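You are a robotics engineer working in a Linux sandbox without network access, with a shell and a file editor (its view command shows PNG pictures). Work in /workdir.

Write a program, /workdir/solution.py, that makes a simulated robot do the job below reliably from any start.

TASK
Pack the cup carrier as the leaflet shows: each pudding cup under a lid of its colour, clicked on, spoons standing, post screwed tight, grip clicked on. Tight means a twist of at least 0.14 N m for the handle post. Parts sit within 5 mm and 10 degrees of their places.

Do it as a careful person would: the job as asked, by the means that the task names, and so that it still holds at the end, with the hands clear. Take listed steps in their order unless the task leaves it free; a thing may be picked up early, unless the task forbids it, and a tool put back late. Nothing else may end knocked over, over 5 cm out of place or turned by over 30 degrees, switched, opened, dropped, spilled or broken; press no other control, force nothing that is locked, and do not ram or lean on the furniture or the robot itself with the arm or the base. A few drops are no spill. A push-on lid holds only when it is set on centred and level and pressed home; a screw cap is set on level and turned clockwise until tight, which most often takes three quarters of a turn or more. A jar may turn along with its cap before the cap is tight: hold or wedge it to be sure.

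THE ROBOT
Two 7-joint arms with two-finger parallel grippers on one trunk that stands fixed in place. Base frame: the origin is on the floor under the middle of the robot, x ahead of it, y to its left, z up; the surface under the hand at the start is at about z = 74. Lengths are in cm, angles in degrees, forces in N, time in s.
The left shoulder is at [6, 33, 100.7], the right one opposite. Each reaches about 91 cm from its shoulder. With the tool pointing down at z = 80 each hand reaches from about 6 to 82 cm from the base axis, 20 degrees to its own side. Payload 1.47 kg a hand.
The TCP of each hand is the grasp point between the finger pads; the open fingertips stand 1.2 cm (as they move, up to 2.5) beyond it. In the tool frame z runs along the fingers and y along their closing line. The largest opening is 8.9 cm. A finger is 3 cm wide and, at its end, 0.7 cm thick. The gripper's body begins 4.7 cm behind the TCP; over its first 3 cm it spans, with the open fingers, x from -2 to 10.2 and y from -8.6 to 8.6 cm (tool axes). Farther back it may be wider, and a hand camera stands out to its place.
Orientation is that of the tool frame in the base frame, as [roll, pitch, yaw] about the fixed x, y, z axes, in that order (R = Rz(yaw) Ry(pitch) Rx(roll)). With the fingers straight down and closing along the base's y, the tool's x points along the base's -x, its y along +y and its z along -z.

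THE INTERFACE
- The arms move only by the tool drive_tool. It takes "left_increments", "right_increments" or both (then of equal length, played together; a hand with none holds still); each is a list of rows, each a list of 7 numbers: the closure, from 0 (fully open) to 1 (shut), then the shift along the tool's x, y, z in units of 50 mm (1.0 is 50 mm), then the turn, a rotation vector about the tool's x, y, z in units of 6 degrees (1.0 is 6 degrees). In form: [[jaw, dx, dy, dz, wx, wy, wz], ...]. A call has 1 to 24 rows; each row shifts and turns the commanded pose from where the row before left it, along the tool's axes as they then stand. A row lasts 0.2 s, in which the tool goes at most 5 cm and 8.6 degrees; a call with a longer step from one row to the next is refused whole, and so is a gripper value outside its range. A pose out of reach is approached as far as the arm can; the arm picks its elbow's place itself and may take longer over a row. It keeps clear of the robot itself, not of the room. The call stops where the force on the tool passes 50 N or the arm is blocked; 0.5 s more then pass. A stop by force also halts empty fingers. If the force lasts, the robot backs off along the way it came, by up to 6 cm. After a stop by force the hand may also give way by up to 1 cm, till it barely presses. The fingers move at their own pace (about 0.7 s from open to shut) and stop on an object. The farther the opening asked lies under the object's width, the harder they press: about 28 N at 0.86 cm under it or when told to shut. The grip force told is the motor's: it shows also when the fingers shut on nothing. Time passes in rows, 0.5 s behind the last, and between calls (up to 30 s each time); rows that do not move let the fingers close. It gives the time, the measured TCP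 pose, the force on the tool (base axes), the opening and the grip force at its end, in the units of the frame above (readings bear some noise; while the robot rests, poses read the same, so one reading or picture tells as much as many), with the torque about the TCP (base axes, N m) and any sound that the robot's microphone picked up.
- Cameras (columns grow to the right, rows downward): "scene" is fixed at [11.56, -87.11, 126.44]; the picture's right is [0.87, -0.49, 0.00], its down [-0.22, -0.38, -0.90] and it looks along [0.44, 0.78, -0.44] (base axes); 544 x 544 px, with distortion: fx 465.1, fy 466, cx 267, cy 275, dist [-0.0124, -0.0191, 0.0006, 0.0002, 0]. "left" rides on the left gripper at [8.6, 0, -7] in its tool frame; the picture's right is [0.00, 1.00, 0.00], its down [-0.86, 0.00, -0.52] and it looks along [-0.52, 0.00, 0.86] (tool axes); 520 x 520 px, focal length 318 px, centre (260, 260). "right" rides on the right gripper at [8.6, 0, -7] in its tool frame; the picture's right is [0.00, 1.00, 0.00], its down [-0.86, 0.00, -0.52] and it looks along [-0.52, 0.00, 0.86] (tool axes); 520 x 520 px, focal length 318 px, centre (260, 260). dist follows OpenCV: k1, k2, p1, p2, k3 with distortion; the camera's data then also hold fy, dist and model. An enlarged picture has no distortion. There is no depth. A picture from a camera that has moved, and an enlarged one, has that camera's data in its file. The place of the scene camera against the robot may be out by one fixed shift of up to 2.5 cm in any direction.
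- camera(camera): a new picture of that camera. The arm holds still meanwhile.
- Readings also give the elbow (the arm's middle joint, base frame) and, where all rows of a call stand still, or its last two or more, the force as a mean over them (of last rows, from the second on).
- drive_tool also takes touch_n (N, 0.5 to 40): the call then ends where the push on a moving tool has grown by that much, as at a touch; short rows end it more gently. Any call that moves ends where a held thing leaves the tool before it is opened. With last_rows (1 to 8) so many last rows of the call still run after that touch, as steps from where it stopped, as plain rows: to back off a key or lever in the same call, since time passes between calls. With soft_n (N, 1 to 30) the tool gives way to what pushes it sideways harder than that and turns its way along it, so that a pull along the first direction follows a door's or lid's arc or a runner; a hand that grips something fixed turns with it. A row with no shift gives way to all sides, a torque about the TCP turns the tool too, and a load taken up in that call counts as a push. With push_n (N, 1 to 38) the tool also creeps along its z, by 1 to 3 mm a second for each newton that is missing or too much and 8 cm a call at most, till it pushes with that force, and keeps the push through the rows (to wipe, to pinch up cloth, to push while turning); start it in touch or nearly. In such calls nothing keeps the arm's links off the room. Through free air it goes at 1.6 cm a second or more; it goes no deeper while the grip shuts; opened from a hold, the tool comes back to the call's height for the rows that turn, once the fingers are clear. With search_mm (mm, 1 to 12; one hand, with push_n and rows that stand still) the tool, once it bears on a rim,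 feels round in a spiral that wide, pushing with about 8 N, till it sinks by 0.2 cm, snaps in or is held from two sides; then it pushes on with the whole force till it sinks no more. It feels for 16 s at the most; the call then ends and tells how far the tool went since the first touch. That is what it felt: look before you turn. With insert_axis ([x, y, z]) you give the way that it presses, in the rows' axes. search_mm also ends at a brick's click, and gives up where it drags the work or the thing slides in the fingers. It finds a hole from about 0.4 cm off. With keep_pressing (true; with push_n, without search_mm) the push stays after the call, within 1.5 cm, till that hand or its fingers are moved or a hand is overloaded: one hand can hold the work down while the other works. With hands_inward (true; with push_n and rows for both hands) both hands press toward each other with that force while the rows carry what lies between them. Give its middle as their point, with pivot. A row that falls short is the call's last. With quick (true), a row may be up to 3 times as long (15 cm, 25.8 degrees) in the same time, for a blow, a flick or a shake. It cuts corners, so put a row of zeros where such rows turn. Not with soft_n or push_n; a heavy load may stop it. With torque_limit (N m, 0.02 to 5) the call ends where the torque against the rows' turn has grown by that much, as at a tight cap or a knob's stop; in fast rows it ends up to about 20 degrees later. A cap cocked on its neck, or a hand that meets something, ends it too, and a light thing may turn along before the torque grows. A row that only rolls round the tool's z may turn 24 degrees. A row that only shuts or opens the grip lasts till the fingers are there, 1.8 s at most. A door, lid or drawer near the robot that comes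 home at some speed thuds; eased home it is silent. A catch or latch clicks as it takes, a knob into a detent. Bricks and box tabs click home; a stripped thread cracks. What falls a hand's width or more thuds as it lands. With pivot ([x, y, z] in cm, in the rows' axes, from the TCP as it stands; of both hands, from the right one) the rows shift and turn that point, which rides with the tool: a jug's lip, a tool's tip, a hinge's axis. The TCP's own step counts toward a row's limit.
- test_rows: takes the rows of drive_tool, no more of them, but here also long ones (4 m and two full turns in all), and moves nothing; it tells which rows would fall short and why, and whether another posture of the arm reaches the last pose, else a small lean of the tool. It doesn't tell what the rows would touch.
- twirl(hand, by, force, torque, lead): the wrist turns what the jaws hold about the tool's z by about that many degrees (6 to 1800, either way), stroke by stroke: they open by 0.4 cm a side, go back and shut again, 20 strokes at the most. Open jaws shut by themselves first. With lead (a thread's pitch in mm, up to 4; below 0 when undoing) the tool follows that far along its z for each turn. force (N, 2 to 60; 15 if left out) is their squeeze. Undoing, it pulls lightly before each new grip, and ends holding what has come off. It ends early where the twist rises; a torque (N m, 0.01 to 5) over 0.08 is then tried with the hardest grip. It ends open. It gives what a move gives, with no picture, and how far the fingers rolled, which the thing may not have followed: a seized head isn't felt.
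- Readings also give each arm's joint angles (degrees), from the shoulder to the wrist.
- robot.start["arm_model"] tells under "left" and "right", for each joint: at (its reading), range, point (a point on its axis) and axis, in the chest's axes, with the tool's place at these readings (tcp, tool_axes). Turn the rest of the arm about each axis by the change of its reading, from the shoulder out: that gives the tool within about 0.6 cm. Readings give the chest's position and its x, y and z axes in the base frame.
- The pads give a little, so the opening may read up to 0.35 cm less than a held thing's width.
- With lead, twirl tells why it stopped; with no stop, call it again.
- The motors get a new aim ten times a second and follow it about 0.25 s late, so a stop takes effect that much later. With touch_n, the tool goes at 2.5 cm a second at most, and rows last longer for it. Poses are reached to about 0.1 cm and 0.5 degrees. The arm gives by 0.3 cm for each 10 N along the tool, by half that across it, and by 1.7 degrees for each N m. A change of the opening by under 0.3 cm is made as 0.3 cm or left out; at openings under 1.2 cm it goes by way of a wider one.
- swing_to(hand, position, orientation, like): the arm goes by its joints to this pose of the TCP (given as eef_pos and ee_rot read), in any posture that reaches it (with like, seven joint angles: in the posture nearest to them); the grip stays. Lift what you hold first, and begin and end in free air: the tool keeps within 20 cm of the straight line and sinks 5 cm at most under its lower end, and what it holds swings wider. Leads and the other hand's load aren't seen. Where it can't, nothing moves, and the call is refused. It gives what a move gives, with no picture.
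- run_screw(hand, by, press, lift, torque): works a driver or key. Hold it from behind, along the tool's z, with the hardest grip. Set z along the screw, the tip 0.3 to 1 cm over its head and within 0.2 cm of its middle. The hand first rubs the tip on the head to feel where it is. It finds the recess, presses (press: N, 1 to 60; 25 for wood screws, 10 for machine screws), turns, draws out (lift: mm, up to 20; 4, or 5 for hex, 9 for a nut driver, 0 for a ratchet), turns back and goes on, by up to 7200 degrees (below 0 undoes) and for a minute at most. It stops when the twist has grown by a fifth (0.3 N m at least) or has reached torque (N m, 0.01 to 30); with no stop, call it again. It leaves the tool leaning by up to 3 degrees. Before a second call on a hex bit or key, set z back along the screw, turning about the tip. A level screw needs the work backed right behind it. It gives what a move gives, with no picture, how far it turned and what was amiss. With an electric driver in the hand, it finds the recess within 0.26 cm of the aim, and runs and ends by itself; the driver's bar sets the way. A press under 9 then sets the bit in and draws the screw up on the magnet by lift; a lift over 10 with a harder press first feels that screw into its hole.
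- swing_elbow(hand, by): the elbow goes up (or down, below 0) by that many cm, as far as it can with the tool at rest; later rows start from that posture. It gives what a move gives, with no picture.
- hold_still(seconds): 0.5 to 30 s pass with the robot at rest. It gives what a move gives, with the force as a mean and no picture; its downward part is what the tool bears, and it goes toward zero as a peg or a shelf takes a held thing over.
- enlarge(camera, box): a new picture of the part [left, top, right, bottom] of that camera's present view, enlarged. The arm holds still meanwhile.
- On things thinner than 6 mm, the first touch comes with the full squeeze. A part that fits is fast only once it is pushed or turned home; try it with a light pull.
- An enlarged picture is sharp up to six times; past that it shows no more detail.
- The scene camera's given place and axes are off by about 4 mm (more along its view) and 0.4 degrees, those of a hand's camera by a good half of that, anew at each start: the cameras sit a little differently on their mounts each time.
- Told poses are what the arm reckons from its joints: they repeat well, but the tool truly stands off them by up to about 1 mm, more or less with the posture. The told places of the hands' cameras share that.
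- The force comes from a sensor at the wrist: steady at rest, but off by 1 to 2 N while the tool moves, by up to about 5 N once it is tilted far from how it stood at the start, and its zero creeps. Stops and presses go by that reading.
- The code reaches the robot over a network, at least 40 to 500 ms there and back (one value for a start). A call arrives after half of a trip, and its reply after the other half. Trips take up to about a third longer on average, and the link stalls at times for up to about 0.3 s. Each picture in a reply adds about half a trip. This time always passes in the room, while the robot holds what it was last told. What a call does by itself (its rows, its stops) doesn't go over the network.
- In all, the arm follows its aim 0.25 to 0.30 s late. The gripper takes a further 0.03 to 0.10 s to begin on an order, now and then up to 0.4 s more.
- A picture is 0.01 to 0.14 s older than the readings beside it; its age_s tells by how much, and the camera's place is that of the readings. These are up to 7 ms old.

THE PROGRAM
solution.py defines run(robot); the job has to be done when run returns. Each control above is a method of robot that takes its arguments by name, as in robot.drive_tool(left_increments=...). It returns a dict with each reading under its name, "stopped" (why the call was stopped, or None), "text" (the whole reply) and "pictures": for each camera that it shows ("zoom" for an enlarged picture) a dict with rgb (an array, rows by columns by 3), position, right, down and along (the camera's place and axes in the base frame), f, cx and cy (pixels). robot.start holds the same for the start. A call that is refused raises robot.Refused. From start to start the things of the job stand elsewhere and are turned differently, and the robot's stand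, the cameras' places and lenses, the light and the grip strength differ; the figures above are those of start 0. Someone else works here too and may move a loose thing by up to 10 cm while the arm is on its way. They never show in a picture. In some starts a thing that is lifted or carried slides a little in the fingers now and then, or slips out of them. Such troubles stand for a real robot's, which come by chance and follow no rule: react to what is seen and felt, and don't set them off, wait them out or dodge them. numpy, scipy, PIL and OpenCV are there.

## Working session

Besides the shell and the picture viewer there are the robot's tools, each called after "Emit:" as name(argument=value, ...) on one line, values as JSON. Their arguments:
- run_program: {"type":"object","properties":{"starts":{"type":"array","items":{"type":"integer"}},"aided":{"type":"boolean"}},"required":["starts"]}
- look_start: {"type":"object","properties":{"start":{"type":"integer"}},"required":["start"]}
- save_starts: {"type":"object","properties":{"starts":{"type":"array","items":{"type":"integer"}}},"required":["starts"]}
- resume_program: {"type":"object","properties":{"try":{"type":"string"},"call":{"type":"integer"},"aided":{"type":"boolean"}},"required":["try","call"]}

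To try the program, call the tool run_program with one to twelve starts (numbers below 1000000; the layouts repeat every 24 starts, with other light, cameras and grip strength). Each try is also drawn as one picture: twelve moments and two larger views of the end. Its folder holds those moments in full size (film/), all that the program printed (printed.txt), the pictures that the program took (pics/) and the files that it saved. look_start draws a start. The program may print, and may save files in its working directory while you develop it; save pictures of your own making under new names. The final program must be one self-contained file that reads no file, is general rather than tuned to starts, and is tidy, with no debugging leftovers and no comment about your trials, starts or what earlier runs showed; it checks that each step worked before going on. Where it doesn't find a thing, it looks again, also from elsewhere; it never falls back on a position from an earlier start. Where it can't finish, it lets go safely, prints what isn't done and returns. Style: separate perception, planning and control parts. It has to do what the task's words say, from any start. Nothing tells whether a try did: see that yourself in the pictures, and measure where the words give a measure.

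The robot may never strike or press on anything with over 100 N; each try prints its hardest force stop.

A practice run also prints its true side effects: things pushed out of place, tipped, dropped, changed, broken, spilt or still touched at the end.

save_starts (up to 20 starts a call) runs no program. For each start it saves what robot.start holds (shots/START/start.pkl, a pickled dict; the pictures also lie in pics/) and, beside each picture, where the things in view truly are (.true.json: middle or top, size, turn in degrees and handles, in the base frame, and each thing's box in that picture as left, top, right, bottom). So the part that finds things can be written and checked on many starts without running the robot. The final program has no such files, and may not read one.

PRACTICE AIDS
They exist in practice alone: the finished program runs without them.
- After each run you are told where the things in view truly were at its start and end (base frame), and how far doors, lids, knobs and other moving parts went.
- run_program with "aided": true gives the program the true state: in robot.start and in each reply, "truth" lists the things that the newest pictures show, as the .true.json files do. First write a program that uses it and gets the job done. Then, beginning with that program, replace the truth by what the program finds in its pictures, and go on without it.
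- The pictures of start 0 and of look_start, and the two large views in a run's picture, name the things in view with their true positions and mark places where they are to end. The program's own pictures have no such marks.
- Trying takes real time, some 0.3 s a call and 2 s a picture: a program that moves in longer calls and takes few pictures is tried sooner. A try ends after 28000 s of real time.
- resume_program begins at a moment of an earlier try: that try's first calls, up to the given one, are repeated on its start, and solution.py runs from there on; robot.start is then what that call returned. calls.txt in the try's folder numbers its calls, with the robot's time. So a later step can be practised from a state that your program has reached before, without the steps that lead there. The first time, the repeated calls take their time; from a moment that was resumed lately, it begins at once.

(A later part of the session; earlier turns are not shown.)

```bash
cd /workdir; awk '$1>=150 && $1<=330' runs/023_start30/log.txt | grep -vE "carrier|label|untwist" | cut -c1-260 | head -50; echo; awk '$1>=690 && $1<=880' runs/023_start47/log.txt | grep -E "PLAN|SURVEY|PRINT|forget|!" | cut -c1-260
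```

```text
 151   track pink cup[57.3 13.5 78.1] t0 y128 s1.00 moved [-0.02  0.    0.  ]   [err [0.09 0.04 0.  ] tilt 0 yawerr 0]
 153   feel short -0.06 lateral [ 0.06 -0.03] F [-0.4  0.1  0.8]
 158   load shift [ 0.13 -0.   -0.01] rot [0. 0. 0.] s1.00 n96  [err [ 0.05 -0.01  0.02] tilt 1 yawerr 0]
 163   feel short 1.65 lateral [0.02 0.02] F [-0.3  0.   0.8]
 166   track pink cup[ 70.7 -15.9  78.9] t0 y0 s1.00 moved [ 0.05  0.01 -0.  ]   [err [ 0.06 -0.04 -0.01] tilt 0 yawerr 0]
 169   track pink cup[ 70.7 -15.9  78.9] t0 y0 s1.00 moved [ 0.03 -0.01  0.  ]   [err [ 0.09 -0.04 -0.01] tilt 0 yawerr 0]
 169   finish True off [0.08 0.01 0.  ]
 169 PLAN brown cup[66.4 17.3 78.1] t0 y-166 s0.97 left w5.1/6.8 c0.0 h-165 l-6 -> brown cup at (4.5, 8.0) h1 l-6 1s clock 273
 175   track brown cup[66.2 17.3 78.1] t0 y-166 s0.99 moved [-0.17 -0.02 -0.  ]   [err [-0.06  0.05  0.  ] tilt 0 yawerr 0]
 177   feel short -0.07 lateral [ 0.02 -0.02] F [-0.4 -0.2  0.4]
 183   load shift [-0.09 -0.13  0.85] rot [ 0.  -0.3  0. ] s0.95 n96  [err [ 0.09  0.09 -0.08] tilt 1 yawerr -1]
 189   feel short 1.57 lateral [ 0.03 -0.01] F [-0.8  0.2  0.6]
 192   track brown cup[70.7  0.1 78.9] t0 y0 s0.99 moved [ 0.   -0.01 -0.  ]   [err [ 0.1   0.12 -0.01] tilt 0 yawerr 0]
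 195   track brown cup[70.7  0.  78.9] t0 y0 s1.00 moved [ 0.   -0.11 -0.  ]   [err [ 0.1   0.01 -0.01] tilt 0 yawerr 0]
 198   track brown cup[70.7  0.  78.9] t0 y0 s1.00 moved [-0.  0. -0.]   [err [ 0.09  0.02 -0.01] tilt 0 yawerr 0]
 201   track brown cup[70.7  0.2 78.9] t0 y0 s1.00 moved [-0.    0.15 -0.  ]   [err [ 0.09  0.17 -0.01] tilt 0 yawerr 0]
 206   track brown cup[70.7  0.  78.9] t0 y0 s0.98 moved [-0.01 -0.16 -0.  ]   [err [ 0.08  0.   -0.01] tilt 0 yawerr 0]
 206   finish True off [ 0.03 -0.13  0.01]
 206 PLAN brown cup[53.2 22.6 78.1] t0 y-86 s0.98 right w5.1/6.8 c0.0 h-0 l-6 -> brown cup at (-4.5, -8.0) h86 l-6 1s clock 330
 211   track brown cup[53.2 22.4 78.1] t0 y-86 s1.00 moved [ 0.02 -0.14 -0.  ]   [err [0.11 0.04 0.  ] tilt 0 yawerr -1]
 213   feel short -0.07 lateral [-0.06 -0.01] F [-0.4  0.   0.6]
 217     ! stopped in row 10 (right hand): the held thing left the tool; the commanded pose is now the measured one
 217 PRINT Looking again: the brown cup slipped from the fingers.
 259   forget brown cup[53.2 22.4 78.1] t0 y-86 s1.00
 259 SURVEY [6, 6, 6, 1, 1] seated 3 2s yellow cup[64.4 31.2 78.1] t1 y-68 s0.97 LYING; yellow lid[ 47.9 -34.9  76.2] t33 y0 s1.00 LYING; yellow cup[87.4 24.3 76.3] t83 y-124 s0.99 LYING; grip[ 77.9 -39.5  77.2] t3 y8 s0.62 LYING
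 262   track brown cup[55.9  9.1 78.1] t0 y-30 s0.96 moved [-0.03  0.14 -0.  ]   [err [0.04 0.15 0.  ] tilt 0 yawerr 0]
 262 PLAN brown cup[55.9  9.1 78.1] t0 y-28 s0.96 right w5.1/6.8 c0.0 h45 l0 -> brown cup at (-4.5, -8.0) h73 l0 0s clock 405
 267   track brown cup[56.   9.  78.1] t0 y-28 s0.99 moved [ 0.04 -0.19 -0.  ]   [err [ 0.08 -0.04  0.  ] tilt 0 yawerr 1]
 269   feel short -0.08 lateral [0.05 0.05] F [-0.5 -0.4  0.8]
 274   load shift [-0.06  0.08  0.25] rot [-0.  -1.9  0. ] s0.97 n97  [err [ 0.14 -0.05 -0.24] tilt 1 yawerr 1]
 278   feel short 1.39 lateral [ 0.03 -0.02] F [-0.8 -0.3  0.7]
 281   track brown cup[ 61.6 -15.8  78.9] t0 y0 s0.81 moved [ 0.01  0.13 -0.  ]   [err [ 0.14  0.18 -0.02] tilt 0 yawerr 1]
 285   track brown cup[ 61.8 -15.7  78.9] t0 y2 s0.83 moved [0.15 0.11 0.  ]   [err [ 0.29  0.29 -0.02] tilt 0 yawerr 3]
 285   finish True off [0.18 0.22 0.  ]
 285 PLAN yellow cup[64.4 31.2 78.1] t1 y-68 s0.97 LYING left w5.1/6.8 c0.0 h30 l-1 -> yellow cup at (-4.5, 8.0) h98 l0 0s clock 441
 290   track yellow cup[64.4 31.3 78.1] t1 y-68 s0.98 LYING moved [ 0.03  0.05 -0.  ]   [err [0.1  0.17 0.03] tilt 0 yawerr -2]
 292   feel short -0.09 lateral [-0.02  0.01] F [-0.1  0.3  0.1]
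 297   load shift [-0.01  0.02  0.01] rot [-0. -0. -0.] s0.96 n97  [err [-0.01  0.22  0.04] tilt 1 yawerr -1]
 303   feel short 1.68 lateral [ 0.01 -0.01] F [0.  0.  0.8]
 306   track yellow cup[61.6  0.2 78.9] t0 y0 s0.99 moved [0.03 0.02 0.  ]   [err [ 0.06  0.15 -0.02] tilt 0 yawerr -1]
 306   finish False off [0.06 0.01 0.01]
 306 PLAN yellow cup[61.6  0.2 78.9] t0 y6 s0.99 left w5.1/6.8 c0.0 h-75 l0 -> yellow cup at (-4.5, 8.0) h-81 l0 0s clock 472
 310   track yellow cup[61.6  0.1 78.9] t0 y6 s0.87 moved [ 0.05 -0.1   0.  ]   [err [ 0.11  0.04 -0.02] tilt 0 yawerr 4]
 312   feel short -0.06 lateral [ 0.01 -0.02] F [-0.1  0.   0.6]
 317   load shift [-0.05 -0.07 -0.02] rot [-0.  0.  0.] s0.94 n96  [err [ 0.    0.06 -0.06] tilt 0 yawerr 3]
 322   feel short 1.60 lateral [-0.02 -0.01] F [ 0.3 -0.4  0.6]
 325   track yellow cup[61.5 -0.  78.9] t0 y0 s0.97 moved [-0.05 -0.02  0.  ]   [err [ 0.01  0.08 -0.03] tilt 0 yawerr 3]
 328   track yellow cup[61.5 -0.  78.9] t0 y-6 s0.99 moved [-0.03 -0.    0.  ]   [err [-0.02  0.07 -0.03] tilt 0 yawerr -2]
 328   finish True off [-0.09 -0.04 -0.  ]
 328 PLAN spoon[75.1 24.8 81.1] t0 y0 s1.00 left w2.2/3.9 c0.3 h0 l-66 -> stop [54. 11. 77.] t90 h60 l24 5s clock 499

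 694 PLAN spoon[69.9 21.1 81.1] t0 y0 s1.00 left w0.8/3.2 c0.0 h-90 l0 -> spoon at (-7.29, -4.0) h-90 l0 0s clock 969
 703     ! heard: thud | stopped in row 8 (left hand): the held thing left the tool; the commanded pose is now the measured one
 703 PRINT Looking again: the spoon slipped from the fingers.
 741   forget spoon[69.9 21.1 81.1] t0 y0 s1.00
 750   forget spoon[62.2  8.9 76.8] t90 y72 s1.00 LYING
 750 SURVEY [0, 0, 6, 1, 1] seated 8 3s grip[ 72.7 -32.   77.1] t0 y119 s0.73; spoon[62.2  8.9 76.8] t90 y74 s1.00 LYING
 750 PLAN spoon[62.2  8.9 76.8] t90 y74 s1.00 LYING left w0.8/3.2 c1.9 h62 l6 -> stop [50. 16. 77.] t90 h-118 l6 1s clock 1039
 768 PLAN spoon[69.9 25.4 81.1] t0 y0 s1.00 left w0.8/3.2 c0.0 h-90 l0 -> spoon at (-7.29, -4.0) h-90 l0 0s clock 1062
 771 PLAN spoon[69.9 25.4 81.1] t0 y10 s1.00 left w0.8/3.2 c0.0 h-80 l0 -> spoon at (-7.29, -4.0) h-90 l0 0s clock 1066
 791 PLAN spoon[69.9 29.7 81.1] t0 y0 s1.00 left w0.8/3.2 c0.0 h-90 l-6 -> spoon at (7.29, 4.0) h-90 l-6 0s clock 1089
 813 PLAN spoon[69.9 34.  81.1] t0 y0 s1.00 left w0.8/3.2 c0.0 h90 l0 -> spoon at (-7.29, 4.0) h90 l0 0s clock 1115
 836 PLAN none 8s
 836 PRINT Looking again: no way is seen to bring the next spoon to its seat.
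 876 SURVEY [0, 0, 6, 1, 1] seated 11 3s grip[ 72.7 -32.   77.1] t0 y119 s0.73; spoon[51.8 21.2 76.1] t90 y-105 s0.83 LYING
 876 PLAN none 8s
 876 PRINT Looking again: no way is seen to bring the next spoon to its seat.
```

```bash
cd /workdir/dev; cat src/61_moves.py
```

```text
# ======================================================================================
# Planning: grasps and moves
# ======================================================================================

Goal = namedtuple("Goal", "pose seat entry cost")  # a pose for a part; without a seat, a stop on its way
Move = namedtuple("Move", "part hand grasp goal")
Slide = namedtuple("Slide", "part hand tool shift")  # with shut fingers on top of the part


class Grasp(namedtuple("Grasp", "hold width opening cost height")):
    """A way to take a part; hold is the tool's pose in the part's frame."""

    def standoff(self, shape):
        """How far back along the fingers their tips are clear of the part."""
        local = self.hold.inverse()(shape.surface)
        return fingertip(self.opening) - local[np.abs(local[:, 0]) < 2.5, 2].min() + 1.3

    def play(self, shape):
        """How much room the open hand leaves the part; none if the closed hand would run into it."""
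        local = self.hold.inverse()(shape.surface)
        if box_distance(local, *hand_boxes(self.width)).min() < -0.1:
            return 0.0
        return box_distance(local, *hand_boxes(self.opening)).min() + 0.5


def backed(tool, distance):
    return tool.moved(-distance * tool.axis)


def lean_cost(rise):
    """What it costs to work with fingers whose direction has this upward part."""
    lean = np.degrees(np.arccos(np.clip(-rise, -1, 1)))
    return np.minimum(lean / 25, (lean / 25) ** 2) + lean / 100 + np.where(rise > 0.05, math.inf, 0.0)


def grasps_of(kind, pose, cramped):
    """Every grasp of a part that comes more or less from above; cramped ones leave the fingers hardly any play."""
    grasps = []
    plays = [(0.5, shift, 2.0) for shift in (0.0, 0.3, -0.3)] if cramped else [(1.7, 0.0, 0.0), (0.9, 0.0, 1.0)]
    for pinch in kind.pinches:
        if pinch.bites is TIP_BITES and pose.tilt < 20:
            continue
        spin = 0.0
        if pinch.sides is ANY_TURN:
            spin = bearing(pose.R.T @ Z) if 10 < pose.tilt < 170 else 0.0 if pose.tilt > 90 else -pose.yaw
        for side, tilt in itertools.product(pinch.sides, range(-180, 180, 6)):
            R = turn((side + spin) * Z) @ turn(tilt * Y) @ POINTING_DOWN
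            _, closing, fingers = (pose.R @ R).T
            if fingers[2] > -0.35 or abs(closing[2]) > 0.55:
                continue
            for (depth, offset, cost), (play, shift, tightness) in itertools.product(pinch.bites, plays):
                if abs(offset + shift) <= 1.2:
                    hold = Pose(pinch.height * Z - R @ (offset + shift, 0.0, fingertip(pinch.width) - depth), R)
                    opening = min(MAX_OPENING, max(pinch.width, 1.5) + play)
                    cost += tightness + 2 * abs(closing[2])
                    grasps.append(Grasp(hold, pinch.width, opening, cost, pinch.height))
    return grasps


def comes_to_rest(scene, kind, pose):
    """The pose that a part takes when it is let go of in this one."""
    if kind is LIDS and 1 <= pose.tilt < 65:
        return upright(flat(pose.p) + scene.board_level * Z)
    return pose


def tilted(pose, tilt):
    """A pose's turn, changed as little as it takes to have this tilt."""
    hinge = unit(cross(Z, pose.axis)) if 1 < pose.tilt < 179 else pose.R[:, 1]
    return turn((tilt - pose.tilt) * hinge) @ pose.R


class MovePlanner:
    """Finds how to get one part to a seat: at once, or by way of stops where it is taken anew."""

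    GAIN = 0.25  # a move has to be that much easier to be worth searching on for

    def __init__(self, scene, hands, part, shunned, seats=(), without=(), cramped=False):
        self.scene, self.hands, self.part, self.shunned = scene, hands, part, shunned
        self.seats, self.cramped = seats, cramped
        self.obstacles = Obstacles(scene, part, *without)
        self.costs, self.outlooks = {}, {}

    def station_cost(self, hand, grasp, pose, lift):
        """What it costs to close or open the fingers on the part in this pose, and to lift or lower it there."""
        tool = pose @ grasp.hold
        key = (hand, grasp.opening, lift, *np.round(tool.p, 1), *np.round(tool.R[:, ::2].ravel(), 2))
        if key not in self.costs:
            self.costs[key] = self.assess(hand, grasp, tool, lift)
        return self.costs[key]

    def assess(self, hand, grasp, tool, lift):
        arm, obstacles, shape = hand.arm, self.obstacles, self.part.shape
        least = 0.02 if self.cramped else 0.18
        if arm.strain(tool) == math.inf or obstacles.room(tool, grasp.width) < least:
            return math.inf
        standoff = grasp.standoff(shape)
        clear, lifted = backed(tool, standoff), tool.moved(lift * Z)
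        cost = max(arm.strain(pose) for pose in (tool, clear, lifted))
        if cost == math.inf:
            return cost
        room = obstacles.FAR if hand.load else grasp.play(shape)
        if room < 0.7:
            return math.inf
        for pose, opening in ((tool, grasp.opening), (backed(tool, standoff / 2), grasp.opening),
                              (clear, grasp.opening), (tool.moved(lift / 2 * Z), grasp.width), (lifted, grasp.width)):
            room = min(room, obstacles.room(pose, opening))
            if room < least:
                return math.inf
        return cost + (6 if self.cramped else 2) * max(0.0, 0.9 - room) + 2.5 * count_failures(self.shunned, hand, tool)

    def estimator(self, goals):
        """A function that tells for a grasp the least that each of these goals can cost."""
        ups = np.array([goal.pose.R[2] for goal in goals])
        heights = np.array([goal.pose.p[2] for goal in goals]) - self.scene.board_level
        costs = np.array([goal.cost for goal in goals])

        def estimates(grasp):
            lowest = heights + (ups @ grasp.hold(padded_hand(round(grasp.width, 1))[1]).T).min(1)
            return np.where(lowest > 0.04, costs + lean_cost(ups @ grasp.hold.axis), math.inf)

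        return estimates

    def best_goal(self, hand, grasp, goals, estimates, limit, leads_on=lambda goal: True):
        """The goal that costs least with this grasp, if less than the limit, and that cost."""
        best = None
        for i in np.argsort(estimates, kind="stable"):
            if estimates[i] >= limit - self.GAIN * bool(best):
                break
            goal = goals[i]
            if goal.seat and self.part.kind is POSTS and angle_between(grasp.hold.axis, -Z) > 3:
                continue
            cost = estimates[i] + self.station_cost(hand, grasp, goal.pose, goal.entry + 1.5)
            if cost < limit and leads_on(goal):
                best, limit = goal, cost
        return best, limit

    def best_move(self, pose, goals, limit, leads_on=lambda goal: True):
        """The easiest move from a pose to one of the goals, or None."""
        if not goals:
            return None
        best, lift, estimates = None, self.part.kind.entry + 1.5, self.estimator(goals)
        options = [(grasp.cost + lean_cost(pose.R[2] @ grasp.hold.axis), grasp)
                   for grasp in grasps_of(self.part.kind, pose, self.cramped)]
        options = [(cost + estimates(grasp).min(), cost, grasp) for cost, grasp in options if cost < limit]
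        for least, cost, grasp in sorted(options, key=lambda option: option[0]):
            if least >= limit:
                break
            for rank, hand in enumerate(self.hands):
                picking = cost + 0.2 * rank + self.station_cost(hand, grasp, pose, lift)
                if picking + least - cost < limit:
                    goal, placing = self.best_goal(hand, grasp, goals, estimates(grasp), limit - picking, leads_on)
                    if goal:
                        best, limit = Move(self.part, hand, grasp, goal), picking + placing - self.GAIN
        return best

    def seat_goals(self):
        """The poses in which the part would fill a seat that is free."""
        scene, part = self.scene, self.part
        return [Goal(scene.seat_pose(seat) @ upright((0, 0, 0), yaw), seat, part.kind.entry, 0.0)
                for seat in self.seats if seat.takes(part) and not scene.is_blocked(scene.seat_pose(seat), part)
                for yaw in part.kind.turns]

    def free_spots(self, radius, count=10):
        """Places on the board with room around them, and what each costs."""
        scene = self.scene
        xs, ys = (np.arange(scene.board_low[i] + radius, scene.board_high[i] - radius, 1.5) for i in (0, 1))
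        spots = scene.board(np.array([(x, y, 0.0) for x in xs for y in ys]))
        tall = self.obstacles.points[self.obstacles.points[:, 2] > scene.board_level + 0.3]
        room = cKDTree(tall[:, :2]).query(spots[:, :2])[0] - radius
        costs = 0.25 * np.maximum(0, 5 - room) + np.abs(spots[:, 1]) / 80
        costs += 0.1 * np.maximum(0, scene.board(scene.board_low)[0] + 8 - spots[:, 0])
        chosen = []
        for i in np.argsort(costs):
            if room[i] > 1.0 and len(chosen) < count and all(np.linalg.norm(spots[i] - p) > 6 for p, _ in chosen):
                chosen.append((spots[i], costs[i]))
        return chosen

    def standing_stops(self):
        scene, part = self.scene, self.part
        if part.kind is not SPOONS:
            return [Goal(upright(spot, yaw), None, 0.0, cost)
                    for spot, cost in self.free_spots(2.8) for yaw in range(0, 360, 30)]
        holders = scene.rack + [scene.seat_pose(seat) for seat in scene.undone() if seat.takes(part) and self.seats]
        return [Goal(upright(holder.p, yaw), None, part.kind.entry, 0.0)
                for holder in holders if not scene.is_blocked(holder, part) for yaw in range(0, 360, 30)]

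    def lying_stops(self, pose):
        """Stops on the board at which the part lies, or from which it tips over the right way up."""
        kind, shape, stops = self.part.kind, self.part.shape, []
        rests = [(tilted(pose, Pose(R=kind.rests[0]).tilt), rise) for rise in (0.0, 0.7, 1.4)]
        if kind is LIDS:
            rests = [(tilted(pose, min(pose.tilt, 62)), rise) for rise in ((0, 2, 4.5) if pose.tilt > 65 else (0,))]
        if pose.tilt > 150:
            rests.append((tilted(pose, 180), 0.0))
        for (spot, cost), (rest, rise), yaw in itertools.product(self.free_spots(shape.radius), rests,
                                                                 range(0, 360, 30)):
            stop = Pose((0, 0, 0), turn(yaw * Z) @ rest)
            stop = stop.moved(spot - flat(stop(shape.middle)) + (rise - shape.lowest(stop)) * Z)
            stops.append(Goal(stop, None, 0.0, cost + 0.5 + rise))
        return stops

    def plan(self, pose, stops, limit):
        """The first move of a way to a seat with so many stops, or None."""
        if stops == 0:
            return self.best_move(pose, self.seat_goals(), limit)
        goals = self.standing_stops()
        if pose.tilt > 10 and (stops > 1 or self.part.kind is LIDS):
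            goals += self.lying_stops(pose)
        budget = iter(range(12))

        def leads_on(goal):
            key = (stops, limit, *np.round(goal.pose.p), *np.round(goal.pose.axis, 1), round(goal.pose.yaw))
            if key not in self.outlooks and next(budget, None) is not None:
                rest = comes_to_rest(self.scene, self.part.kind, goal.pose)
                self.outlooks[key] = self.plan(rest, stops - 1, limit) is not None
            return self.outlooks.get(key, False)

        return self.best_move(pose, goals, limit, leads_on)

    def way_out(self, pose, keep_off=None):
        """The easiest move from a pose to any stop, well away from a point if one is given; or None."""
        goals = self.standing_stops()
        if pose.tilt > 10 or self.part.kind is SPOONS:
            goals += self.lying_stops(pose)
        goals = [goal for goal in goals if keep_off is None or np.linalg.norm(flat(goal.pose.p - keep_off)) > 14]
        return self.best_move(pose, goals, 25.0)


EFFORTS = ((0, 2.5), (0, 5.0), (1, 5.0), (0, 9.0), (1, 9.0), (2, 9.0), (0, 14.0), (1, 14.0), (2, 14.0))  # stops, cost
MOST_STOPS = 5  # for one part


def plan_to_seat(scene, hands, parts, seats, shunned, efforts):
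    """The first move of the easiest way for one of these parts to one of these seats, or None."""
    planners = [MovePlanner(scene, hands, part, shunned, seats) for part in parts
                if any(seat.takes(part) for seat in seats)]
    for (stops, limit), planner in itertools.product(efforts, planners):
        made = planner.part.stops
        if made + stops <= MOST_STOPS:
            move = planner.plan(planner.part.pose, stops, limit if stops else limit + 1.5 * made)
            if move:
                return move
    return None


def plan_slide(planner):
    """How to slide a part to where it can be taken, or None."""
    scene, part, obstacles = planner.scene, planner.part, planner.obstacles
    surface = part.pose(part.shape.surface)
    spot = part.pose(SPOON_BOWL * Z) if part.kind is SPOONS else part.middle
    top = flat(spot) + surface[np.linalg.norm((surface - spot)[:, :2], axis=1) < 1.2, 2].max() * Z
    floor = scene.floor(spot)
    if floor is None or surface[:, 2].min() > floor + 0.4 or part.standing and part.kind is not LIDS:
        return None
    tall = cKDTree(obstacles.points[obstacles.points[:, 2] > floor + 0.3])
    least = min(0.3, tall.query(surface)[0].min() - 0.05)
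    shifts = [length * toward(direction) for length in (3, 6) for direction in range(0, 360, 30)]
    shifts = [shift for shift in shifts if scene.floor(spot + shift) == floor and scene.is_on_table(spot + 1.5 * shift)
              and all(tall.query(surface + t * shift)[0].min() > least for t in np.linspace(0.1, 1, 10))]
    for shift in sorted(shifts, key=lambda shift: -np.minimum(tall.query(surface + shift)[0], 6).mean())[:6]:
        press = plan_press(planner.hands, obstacles, top + 0.3 * unit(shift), shift)
        if press and not count_failures(planner.shunned, *press) and planner.way_out(part.pose.moved(shift)):
            return Slide(part, *press, shift)
    return None


def plan_clearing(scene, hands, part, shunned, cramped):
    """A move that takes away one of the neighbours that keep a part from being taken, or None."""
    def is_free_without(others):
        planner = MovePlanner(scene, hands, part, shunned, (), others, cramped)
        return bool(planner.way_out(part.pose) or not cramped and plan_slide(planner))

    footprint = cKDTree(part.pose(part.shape.surface)[:, :2])
    gaps = {other: footprint.query(other.pose(other.shape.surface)[:, :2])[0].min() for other in scene.parts
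            if other is not part and (other.colour or not other.seat)}
    blockers = sorted((other for other in gaps if gaps[other] < 10), key=gaps.get, reverse=True)
    if not blockers or not is_free_without(blockers):
        return None
    for other in list(blockers):
        if len(blockers) > 1 and is_free_without([blocker for blocker in blockers if blocker is not other]):
            blockers.remove(other)
    for blocker in blockers[::-1]:
        move = MovePlanner(scene, hands, blocker, shunned).way_out(blocker.pose, part.middle)
        if move:
            part.is_hemmed_in = True
            return move
    return None


def plan_rescue(scene, hands, part, shunned):
    """A move or slide that gets a part out of an awkward place or makes room for that, or None."""
    planner = MovePlanner(scene, hands, part, shunned)
    return (planner.way_out(part.pose) or plan_slide(planner)
            or plan_clearing(scene, hands, part, shunned, False)
            or MovePlanner(scene, hands, part, shunned, cramped=True).way_out(part.pose)
            or plan_clearing(scene, hands, part, shunned, True))


def plan_move(scene, hands, shunned):
    """The next move for the first step that is not done, or None; what has fallen on the carrier goes first."""
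    seats = [seat for seat in scene.undone() if seat.kind is scene.undone()[0].kind]
    parts = scene.strays() or [part for part in scene.loose() if any(seat.takes(part) for seat in seats)]
    parts.sort(key=lambda part: (not part.standing, part.middle[1]))
    move = None
    if seats[0].kind is SPOONS:
        move = plan_to_seat(scene, hands, [part for part in parts if part.standing], seats[:1], shunned, EFFORTS[:3])
    move = move or plan_to_seat(scene, hands, parts, seats, shunned, EFFORTS[:4] if scene.strays() else EFFORTS)
    for part in parts:
        if part.stops < MOST_STOPS:
            move = move or plan_rescue(scene, hands, part, shunned)
    return move


def plan_put_down(scene, hand, shunned):
    """A goal on the board at which a hand can be rid of its load, or None."""
    part, held, grasp = hand.load
    planner = MovePlanner(scene, [hand], part, shunned)
    goals = [] if part.kind is SPOONS else planner.standing_stops()
    goals += [goal._replace(cost=goal.cost + 3) for goal in planner.lying_stops(hand.pose @ held)]
    goals += [Goal(upright(spot, yaw), None, 0.0, cost + 12) for spot, cost in planner.free_spots(6.0)
              for yaw in range(0, 360, 30)]
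    goals = [goal._replace(pose=goal.pose.moved(rise * Z), cost=goal.cost + 3 * rise)
             for goal in goals for rise in (0.0, 0.4, 1.0)]
    grasp = grasp._replace(hold=held.inverse())
    return planner.best_goal(hand, grasp, goals, planner.estimator(goals)(grasp), 50.0)[0] if goals else None


def plan_press(hands, obstacles, point, shift=0 * X):
    """A hand and a tool pose in which its shut fingers stand on a point and can go on by a shift, or None."""
    options = []
    for (rank, hand), heading, lean in itertools.product(enumerate(hands), ANY_TURN, (0, -8, -16, -28)):
        tool = backed(tool_pose(point, heading, lean * Y), fingertip(0.0))
        way = [tool.moved(step) for step in (3 * Z, 0 * Z, shift / 2, shift)]
        strain = max(hand.arm.strain(pose) for pose in way)
        if strain < math.inf:
            room = min(obstacles.room(pose, 0.0) for pose in way)
            if room > 0.1:
                options.append((strain + 0.7 * rank - lean / 6 + 2 * max(0.0, 0.7 - room), hand, tool))
    return min(options, key=lambda option: option[0])[1:] if options else None
```

```bash
cd /workdir/dev; cat src/30_shapes.py src/31_things.py src/60_space.py src/20_robot_model.py
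```

```text
# ======================================================================================
# Models of the things (origin in the middle of the foot, z up, the front toward -x)
# ======================================================================================


def lathe(*profile, at=(0.0, 0.0), sides=32):
    """Corners of a convex solid of revolution from its (radius, height) profile."""
    angles = np.linspace(0, 2 * np.pi, sides, endpoint=False)
    return np.concatenate([np.stack([at[0] + r * np.cos(angles), at[1] + r * np.sin(angles),
                                     np.full(sides, float(z))], 1) for r, z in profile])


def block(low, high, rounding=0.0):
    """Corners of a box, with rounded edges if asked."""
    corners = box_corners(np.array([low]) + rounding, np.array([high]) - rounding)[0]
    if not rounding:
        return corners
    arc = [unit(np.array(v, float)) for v in itertools.product((0, 1, 2), repeat=3) if max(v) == 2]
    sides = np.sign(corners - corners.mean(0))
    return (corners[:, None] + rounding * sides[:, None] * np.array(arc)).reshape(-1, 3)


def bowl(half_width, half_height, middle, lip, back):
    """Corners of a spoon's bowl, hollow toward -x."""
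    rings = lathe(*[(math.cos(a), math.sin(a)) for a in np.linspace(0, 1.4, 5)], sides=24)
    return np.stack([lip + (back - lip) * rings[:, 2], half_width * rings[:, 0],
                     middle + half_height * rings[:, 1]], 1)


class Shape:
    """A thing as a stack of convex solids, the lowest first."""

    def __init__(self, *solids):
        self.solids = solids
        self.corners = np.concatenate(solids)
        self.height = self.corners[:, 2].max()
        self.middle = np.array([0.0, 0.0, self.height / 2])
        self.radius = np.linalg.norm(self.corners - self.middle, axis=1).max()

    @cached_property
    def surface(self):
        """Points all over the surface, about half a centimetre apart (more on large things)."""
        points, spacing = [], max(0.45, self.radius / 25)
        for solid in self.solids:
            for a, b, c in solid[ConvexHull(solid).simplices]:
                count = math.ceil(max(map(np.linalg.norm, (a - b, b - c, c - a))) / spacing)
                u, v = np.array([(i, j) for i in range(count + 1) for j in range(count + 1 - i)]).T / count
                points.append(a + u[:, None] * (b - a) + v[:, None] * (c - a))
        points = np.concatenate([self.corners] + points)
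        return points[np.unique(np.round(points / spacing), axis=0, return_index=True)[1]]

    def lowest(self, pose):
        return pose(self.corners)[:, 2].min()


BOARD_THICKNESS = 1.6
PLATE_TOP, RING_TOP, SOCKET_TOP, STUD_TOP = 0.8, 2.8, 3.2, 2.4
PLATE_HALF = np.array([8.77, 13.47])
RINGS = [(x, y) for x in (4.5, -4.5) for y in (8.0, 0.0, -8.0)]
SOCKETS = [(7.29, -4.0), (0.0, -12.2), (-7.29, -4.0), (7.29, 4.0), (-7.29, 4.0), (0.0, 12.2)]
CARRIER = Shape(block((*-PLATE_HALF, 0), (*PLATE_HALF, PLATE_TOP)),
                *[lathe((2.7, PLATE_TOP), (2.7, RING_TOP), at=at) for at in RINGS],
                *[lathe((0.85, PLATE_TOP), (0.85, SOCKET_TOP), at=at, sides=12) for at in SOCKETS],
                lathe((0.3, PLATE_TOP), (0.3, STUD_TOP), sides=8))
CUP = Shape(lathe((1.99, 0), (2.45, 4.85)), lathe((2.56, 4.85), (2.56, 5.02)))
LID = Shape(lathe((2.77, 0), (2.77, 1.08)), lathe((2.3, 1.08), (2.02, 1.58)))
LID_ON_CUP, GRIP_ON_POST = 4.42, 10.11  # heights of their feet once they are clicked on
LIDDED_CUP = Shape(lathe((1.99, 0), (2.41, LID_ON_CUP)), *[solid + LID_ON_CUP * Z for solid in LID.solids])
SPOON = Shape(lathe((0.4, 0), (0.4, 8.1), sides=12), bowl(1.1, 1.6, 9.5, -0.15, 0.3))
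POST = Shape(lathe((0.9, 0), (0.9, 7.7)), lathe((1.29, 7.7), (1.29, 9.65)), lathe((0.6, 9.65), (0.6, 11.62)))
GRIP = Shape(lathe((1.22, 0), (1.22, 1.4)), block((-1.25, -3.8, 1.4), (1.25, 3.8, 3.03), 0.45))
HOLDER = Shape(lathe((0.85, 0), (0.85, 2.4), sides=12))  # where a spoon or the post stands at first
LEAFLET = Shape(block((0.0, -21.0, 0.0), (0.5, 21.0, 29.7)))
LEAFLET_LEAN, LEAFLET_FOOT = 29.5, 0.5
LEAFLET_DISCS = [(0.0, y, z) for z in (7.9, 4.85) for y in (-12.4, -15.1, -17.8)]  # in the order of RINGS

LABEL_HALF_WIDTH = 62.0  # degrees round a cup
SPOON_NECK, SPOON_BOWL = 7.7, 9.5  # heights

# How the fingers may take a part: across which width, at which height and from which sides, and the
# bites: how far that point lies behind the fingertips and off the pads' middle, and what that costs.
Pinch = namedtuple("Pinch", "width height sides bites")
ANY_TURN = tuple(range(0, 360, 15))
LOW_BITES = [(depth, offset, 2.5 * (0.7 - depth) + 0.4 * abs(offset))
             for depth in (0.7, 0.55, 0.4) for offset in (0.0, 0.8, -0.8)]
DEEP_BITES = [(2.2, 0.0, 0.0), (1.4, 0.0, 0.3), (1.2, 0.6, 0.5), (1.2, -0.6, 0.5)]
CORNER_BITES = [(0.55, 0.0, 1.5), (0.55, 0.9, 1.5), (0.55, -0.9, 1.5)]
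TIP_BITES = [(0.28, 0.0, 1.5), (0.15, 1.2, 2.0), (0.15, -1.2, 2.0)]

# A kind of part: its shape, how it may rest besides standing, the turns that leave it the same,
# how deep it enters its seat, and its pinches.
Kind = namedtuple("Kind", "name shape rests turns entry pinches")
CUPS = Kind("cup", CUP, [turn(84 * Y), turn(180 * Y)], (0,), RING_TOP - PLATE_TOP,
            [Pinch(5.1, 4.93, ANY_TURN, DEEP_BITES), Pinch(4.25, 0.9, ANY_TURN, CORNER_BITES)])
LIDDED_CUPS = CUPS._replace(shape=LIDDED_CUP, pinches=[Pinch(5.55, LID_ON_CUP + 0.55, ANY_TURN, DEEP_BITES)])
LIDS = Kind("lid", LID, [turn(22 * Y), turn(180 * Y)], ANY_TURN, 0.6,
            [Pinch(5.55, 0.9, ANY_TURN, LOW_BITES), Pinch(5.55, 0.4, ANY_TURN, CORNER_BITES)])
SPOONS = Kind("spoon", SPOON, [turn(90 * Y), turn(90 * Y) @ turn(180 * Z)], (0,), SOCKET_TOP - PLATE_TOP,
              [Pinch(0.8, SPOON_NECK, (90, 270), [(0.7, 0.0, 0.0)]),
               Pinch(2.2, SPOON_BOWL, (0, 180), [(0.9, 0.0, 0.3)])]
              + [Pinch(0.8, height, range(0, 360, 45), TIP_BITES) for height in (6.5, 5.5, 4.5, 3.5, 2.5)])
POSTS = Kind("post", POST, [turn(87 * Y)], ANY_TURN, STUD_TOP - PLATE_TOP,
             [Pinch(2.55, 8.7, ANY_TURN, [(1.7, 0.0, 0.0), (1.0, 0.0, 0.3), (0.7, 0.8, 0.6), (0.7, -0.8, 0.6)])])
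GRIPS = Kind("grip", GRIP, [turn(90 * Y), turn(180 * Y)], (0, 180), 1.5,
             [Pinch(2.5, 2.2, (90, 270), [(1.0, 0.0, 0.0), (0.7, 0.0, 0.3)]), Pinch(7.6, 2.0, (0, 180), CORNER_BITES),
              Pinch(7.6, 2.2, (0, 180), [(1.0, 0.0, 0.8), (0.7, 0.0, 1.0), (0.6, 0.8, 1.2), (0.6, -0.8, 1.2)])])
FLAVOURS = ("pink", "yellow", "brown")
KINDS_OF_COLOUR = {**{colour: (CUPS, LIDS) for colour in FLAVOURS}, "teal": (SPOONS,)}
# ======================================================================================
# Planning: free space, routes and viewpoints
# ======================================================================================


class Load(namedtuple("Load", "part pose grasp")):
    """A part in the fingers, with its pose in the tool frame."""

    @property
    def points(self):
        surface = self.part.shape.surface
        return self.pose(surface[::1 + len(surface) // 150])


@lru_cache(maxsize=None)
def padded_hand(opening):
    """Boxes of the fingers and of the rest of the hand, the larger for being less exactly known."""
    low, high = hand_boxes(opening)
    padding = np.array([0.0] * 4 + [0.2] * 4 + [0.5] * 5)[:, None]
    low, high = low - padding, high + padding
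    return [(low[:8], high[:8]), (low[8:], high[8:])], box_corners(low, high).reshape(-1, 3)


class Obstacles:
    """The scene, but for some parts, as a cloud of points over the board and the table."""

    FAR = 2.0  # larger gaps are not told apart

    def __init__(self, scene, *but):
        self.scene = scene
        corners = box_corners(scene.board_low[None], scene.board_high[None])[0][[1, 3, 7, 5]] - 0.15 * Z
        rim = np.concatenate([np.linspace(a, b, 160) for a, b in zip(corners, np.roll(corners, 1, 0))])
        self.points = np.concatenate([scene.board(rim)] + [pose(shape.surface) for shape, pose in scene.things(*but)])
        self.tree = cKDTree(self.points)

    def headroom(self, points):
        """How high the lowest of some points is over the board or the table."""
        scene = self.scene
        local = scene.board.inverse()(points)
        over_board = ((local > scene.board_low - 0.2) & (local < scene.board_high + 0.2))[:, :2].all(1)
        return (local[:, 2] + np.where(over_board, 0.0, BOARD_THICKNESS)).min()

    def gap(self, points):
        return min(self.FAR, self.tree.query(points, distance_upper_bound=self.FAR)[0].min())

    def room(self, tool, opening, load=None):
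        """The gap between the hand, with its load, and the nearest thing."""
        groups, corners = padded_hand(round(opening, 1))
        if self.headroom(tool(corners)) < 0.05:
            return -1.0
        room = self.gap(tool(load.points)) if load else self.FAR
        local = (self.points - tool.p) @ tool.R
        for low, high in groups:
            near = within(local, low.min(0) - self.FAR, high.max(0) + self.FAR)
            if len(near):
                room = min(room, box_distance(near, low, high).min())
        return room

    def clears(self, tool, load):
        """Whether a load would stay off everything even if it had slid down in the fingers."""
        return load is None or all(self.gap(tool(load.points) - drop * Z) > 0.4 for drop in (1.1, 2.2))

    def hides(self, eye, point, spare):
        """Whether something stands on a line of sight, leaving aside its last stretch."""
        line = np.linspace(point + spare * unit(eye - point), eye, 30)
        return self.gap(line) < 0.8


def plan_route(arm, obstacles, start, roll, goal, opening, load):
    """Legs of poses that lead the hand to a goal, up and over whatever is in the way; None if there are none."""
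    ends = [(end.p, min(obstacles.room(end, opening, load) - 0.25, 1.2)) for end in (start, goal)]
    outline_points = np.concatenate([padded_hand(round(opening, 1))[1]] + ([load.points] if load else []))

    def raised(tool, level):
        return tool.moved(max(0.0, level - tool(outline_points)[:, 2].min()) * Z)

    def is_clear(leg, roomy):
        for tool in leg:
            wanted = min([roomy] + [room + 0.15 * max(0.0, np.linalg.norm(tool.p - p) - 3) for p, room in ends])
            if obstacles.room(tool, opening, load) < wanted:
                return False
        return True

    if start.apart(goal)[0] < 9 and start.apart(goal)[1] < 20 and is_clear(arm.sweep(start, goal, roll=roll), 1.2):
        return [arm.sweep(start, goal, roll=roll)]
    close_shave = None
    for height, bulge in sorted(itertools.product((3, 5.5, *range(8, 36, 3)), (0, 8, 16)), key=sum):
        a, b = (raised(end, obstacles.scene.board_level + height) for end in (start, goal))
        across = arm.sweep(a, b, roll=roll)
        across = [tool.moved(-bulge * math.sin(math.pi * (i + 1) / len(across)) * X) for i, tool in enumerate(across)]
        up, across, down = ([arm.pulled_in(tool) for tool in leg]
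                            for leg in (arm.sweep(start, a), across, arm.sweep(b, goal)))
        if is_clear(across, 1.2) and is_clear(up + down, 0.1):
            if all(obstacles.clears(tool, load) for tool in across):
                return [up, across, down]
            close_shave = close_shave or [up, across, down]
    return close_shave


def count_failures(shunned, hand, tool):
    """How often a hand has failed at about this pose."""
    return sum(other is hand and np.less(tool.apart(pose), (3, 25)).all() for other, pose in shunned)


def plan_viewpoint(hands, obstacles, point, directions, distance, shunned):
    """A hand and a tool pose from which its camera sees a point, from about one of these directions; or None."""
    options = []
    for (rank, hand), heading, lean, dip, farther in itertools.product(
            enumerate(hands), ANY_TURN, (-75, -60, -45, -31, -15, 0, 12, 24), (-0.35, -0.1, 0.15), (0, 4, 8)):
        tool = hand.camera.aimed(point, heading, lean, distance + farther, dip)
        eye = tool(hand.camera.mount.p)
        options.append((min(angle_between(eye - point, direction) for direction in directions) / 6 + 1.2 * rank
                        + 0.15 * farther + abs(dip + 0.1) + max(0, -lean - 31, lean) / 30, hand, tool, eye))
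    best = (math.inf, None)
    for cost, hand, tool, eye in sorted(options, key=lambda option: option[0]):
        if cost >= best[0]:
            break
        cost += hand.arm.strain(tool)
        if cost < best[0] and obstacles.room(tool, MAX_OPENING) > 1.5:
            cost += 4 * obstacles.hides(eye, point, 3.5) + 8 * count_failures(shunned, hand, tool)
            best = min(best, (cost, (hand, tool)), key=lambda pair: pair[0])
    return best[1]


def plan_sighting(hand, obstacles, tool, mark):
    """A pose near a tool pose from which the camera shows a mark beside the load; or None."""
    load = hand.load
    shows = hand.camera.field(load.grasp.width, load.part.shape, load.pose)
    heading = heading_and_lean(tool)[0]
    options = []
    for rise, aside, side in itertools.product((0, 2, 4, 7, 10), (0, 2.5, 5, 7.5), range(0, 360, 45)):
        if aside or not side:
            pose = tool.moved(rise * Z + aside * toward(heading + side))
            cost = 0.04 * (rise + aside) + 0.3 * (not obstacles.clears(pose, load))
            options.append((cost - shows(pose.inverse()(mark)).mean(), pose))
    for _, pose in sorted(options, key=lambda option: option[0]):
        if hand.arm.strain(pose) < math.inf and obstacles.room(pose, load.grasp.width, load) > 0.7:
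            return pose
    return None
# ======================================================================================
# Model of the robot
# ======================================================================================

MAX_OPENING = 8.89
WRIST_ROLL_LIMIT = 155.0
LEAST_SLACK = 0.8  # of the arm's full stretch


def fingertip(opening):
    """How far the fingertips stand beyond the TCP; the fingers swing on a linkage."""
    return math.sqrt(5.5 ** 2 - (opening / 2 - 0.9) ** 2) - 2.98


@lru_cache(maxsize=None)
def hand_boxes(opening):
    """The hand as (low, high) corners of boxes in the tool frame; the first four are the finger ends."""
    half, tip = opening / 2, fingertip(opening)
    boxes = []
    for width, thick, back, front in ((1.5, 0.75, 1.3, 0.0), (1.5, 1.2, 3.2, 1.3), (1.7, 2.4, 4.8, 3.2),
                                      (1.7, 4.2, 9.0, 4.8)):
        boxes.append(((-width, half, tip - back), (width, half + thick, tip - front)))
        boxes.append(((-width, -half - thick, tip - back), (width, -half, tip - front)))
    boxes += [((-2.6, -5.4, -9.0), (2.6, 5.4, -4.7)), ((-3.9, -5.4, -14.0), (3.9, 5.4, -9.0)),
              ((-5.0, -5.0, -30.0), (5.0, 5.0, -14.0)), ((-5.8, -2.0, -12.0), (-2.5, 2.0, -6.6)),
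              ((3.0, -2.2, -13.0), (11.2, 2.2, -5.9))]
    boxes = np.array(boxes)
    return boxes[:, 0], boxes[:, 1]


def box_corners(low, high):
    picks = np.array(list(itertools.product((0, 1), repeat=3)))
    return low[:, None] + picks * (high - low)[:, None]


Posture = namedtuple("Posture", "slack roll bend elbow wrist")


class Arm:
    """Reach of one arm with its elbow up."""

    def __init__(self, side, start):
        model = start["arm_model"][side]
        points, axes = np.array(model["point"]), np.array(model["axis"])
        tcp, tool_z = np.array(model["tcp"]), np.array(model["tool_axes"])[2]
        self.sign = 1 if side == "left" else -1
        self.shoulder = points[1] + np.array(start["chest position"])
        self.upper = np.linalg.norm(points[3] - points[1])
        self.fore = np.linalg.norm(points[4] - points[3])
        self.crank = math.radians(min(angle_between(s * axes[4], points[4] - points[3]) for s in (1, -1)))
        self.length = (tcp - points[5]) @ tool_z
        self.offset = np.linalg.norm(tcp - points[5] - self.length * tool_z)
        self.swivel_sign, self.roll_sign = np.sign(axes[0, 2]), -np.sign(axes[6] @ tool_z)

    def azimuth(self, tool):
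        return bearing(tool.p - self.length * tool.axis - self.shoulder)

    def posture(self, tool):
        """Spare reach, roll and bend of the wrist, and the places of elbow and wrist for a tool pose."""
        z = tool.axis
        flange = tool.p - self.length * z
        outward = across = unit(cross(z, cross(Z, flange - self.shoulder)))
        for _ in range(4):
            wrist = flange - self.offset * across
            span = wrist - self.shoulder
            distance, ahead = np.linalg.norm(span), unit(flat(span))
            cosine = (self.fore ** 2 + distance ** 2 - self.upper ** 2) / (2 * self.fore * distance)
            slope = math.asin(span[2] / distance) - math.acos(min(1.0, max(-1.0, cosine)))
            forearm = ahead * math.cos(slope - self.crank) + Z * math.sin(slope - self.crank)
            aside = forearm - z * (forearm @ z)
            sign = 1.0 if aside @ outward >= 0 else -1.0
            across = unit(sign * aside + 0.15 * outward)
        roll = math.degrees(math.atan2(-cross(across, tool.R[:, 0]) @ z, across @ tool.R[:, 0]))
        elbow = wrist - self.fore * (ahead * math.cos(slope) + Z * math.sin(slope))
        return Posture(self.upper + self.fore - distance, roll, sign * angle_between(forearm, z), elbow, wrist)

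    def joints(self, tool):
        """About the joint angles of that posture."""
        _, roll, bend, elbow, wrist = self.posture(tool)
        upper, ahead = elbow - self.shoulder, unit(flat(wrist - self.shoulder))
        return [self.swivel_sign * bearing(ahead), bearing((upper[2], upper @ ahead)) - 10, 0.0,
                angle_between(upper, wrist - elbow) + 23, 0.0, bend, self.roll_sign * roll]

    def strain(self, tool):
        """How awkward a tool pose is for the arm; infinite if it is out of reach."""
        slack, roll, bend, _, wrist = self.posture(tool)
        if not (LEAST_SLACK - 0.1 <= slack <= 40 and abs(roll) <= WRIST_ROLL_LIMIT and -60 < bend < 140
                and math.hypot(*wrist[:2]) > 26 and tool.p[1] * self.sign > -28):
            return math.inf
        return 0.25 * max(0.0, 3 - slack) + 0.6 * (roll / WRIST_ROLL_LIMIT) ** 4 + 0.06 * max(0.0, 30 - abs(bend))

    def pulled_in(self, tool):
        """The tool pose, drawn toward the shoulder as far as it takes to be within reach."""
        for _ in range(4):
            short = LEAST_SLACK - self.posture(tool).slack
            if short <= 0.02:
                break
            tool = tool.moved(-1.1 * short * toward(self.azimuth(tool)))
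        return tool

    def unwound_heading(self, tool, roll=None):
        """The tool's heading, with as many full turns as the wrist's roll stands for."""
        roll = self.posture(tool).roll if roll is None else roll
        near = self.azimuth(tool) + roll
        return near + wrap(heading_and_lean(tool)[0] - near)

    def sweep(self, a, b, step=1.5, roll=None):
        """Poses on the straight way from a to b; the wrist rolls the way round that its joint allows."""
        heading_a, heading_b = self.unwound_heading(a, roll), self.unwound_heading(b)
        if a.apart(b)[1] < 20:
            heading_b = heading_a + wrap(heading_b - heading_a)
        lean_a, lean_b = heading_and_lean(a)[1], heading_and_lean(b)[1]
        turning = abs(heading_b - heading_a) + np.linalg.norm(lean_b - lean_a)
        count = max(1, math.ceil(max(np.linalg.norm(b.p - a.p) / step, turning / 4.0)))
        return [tool_pose(a.p + t * (b.p - a.p), heading_a + t * (heading_b - heading_a),
                          lean_a + t * (lean_b - lean_a)) for t in np.arange(1, count + 1) / count]
```

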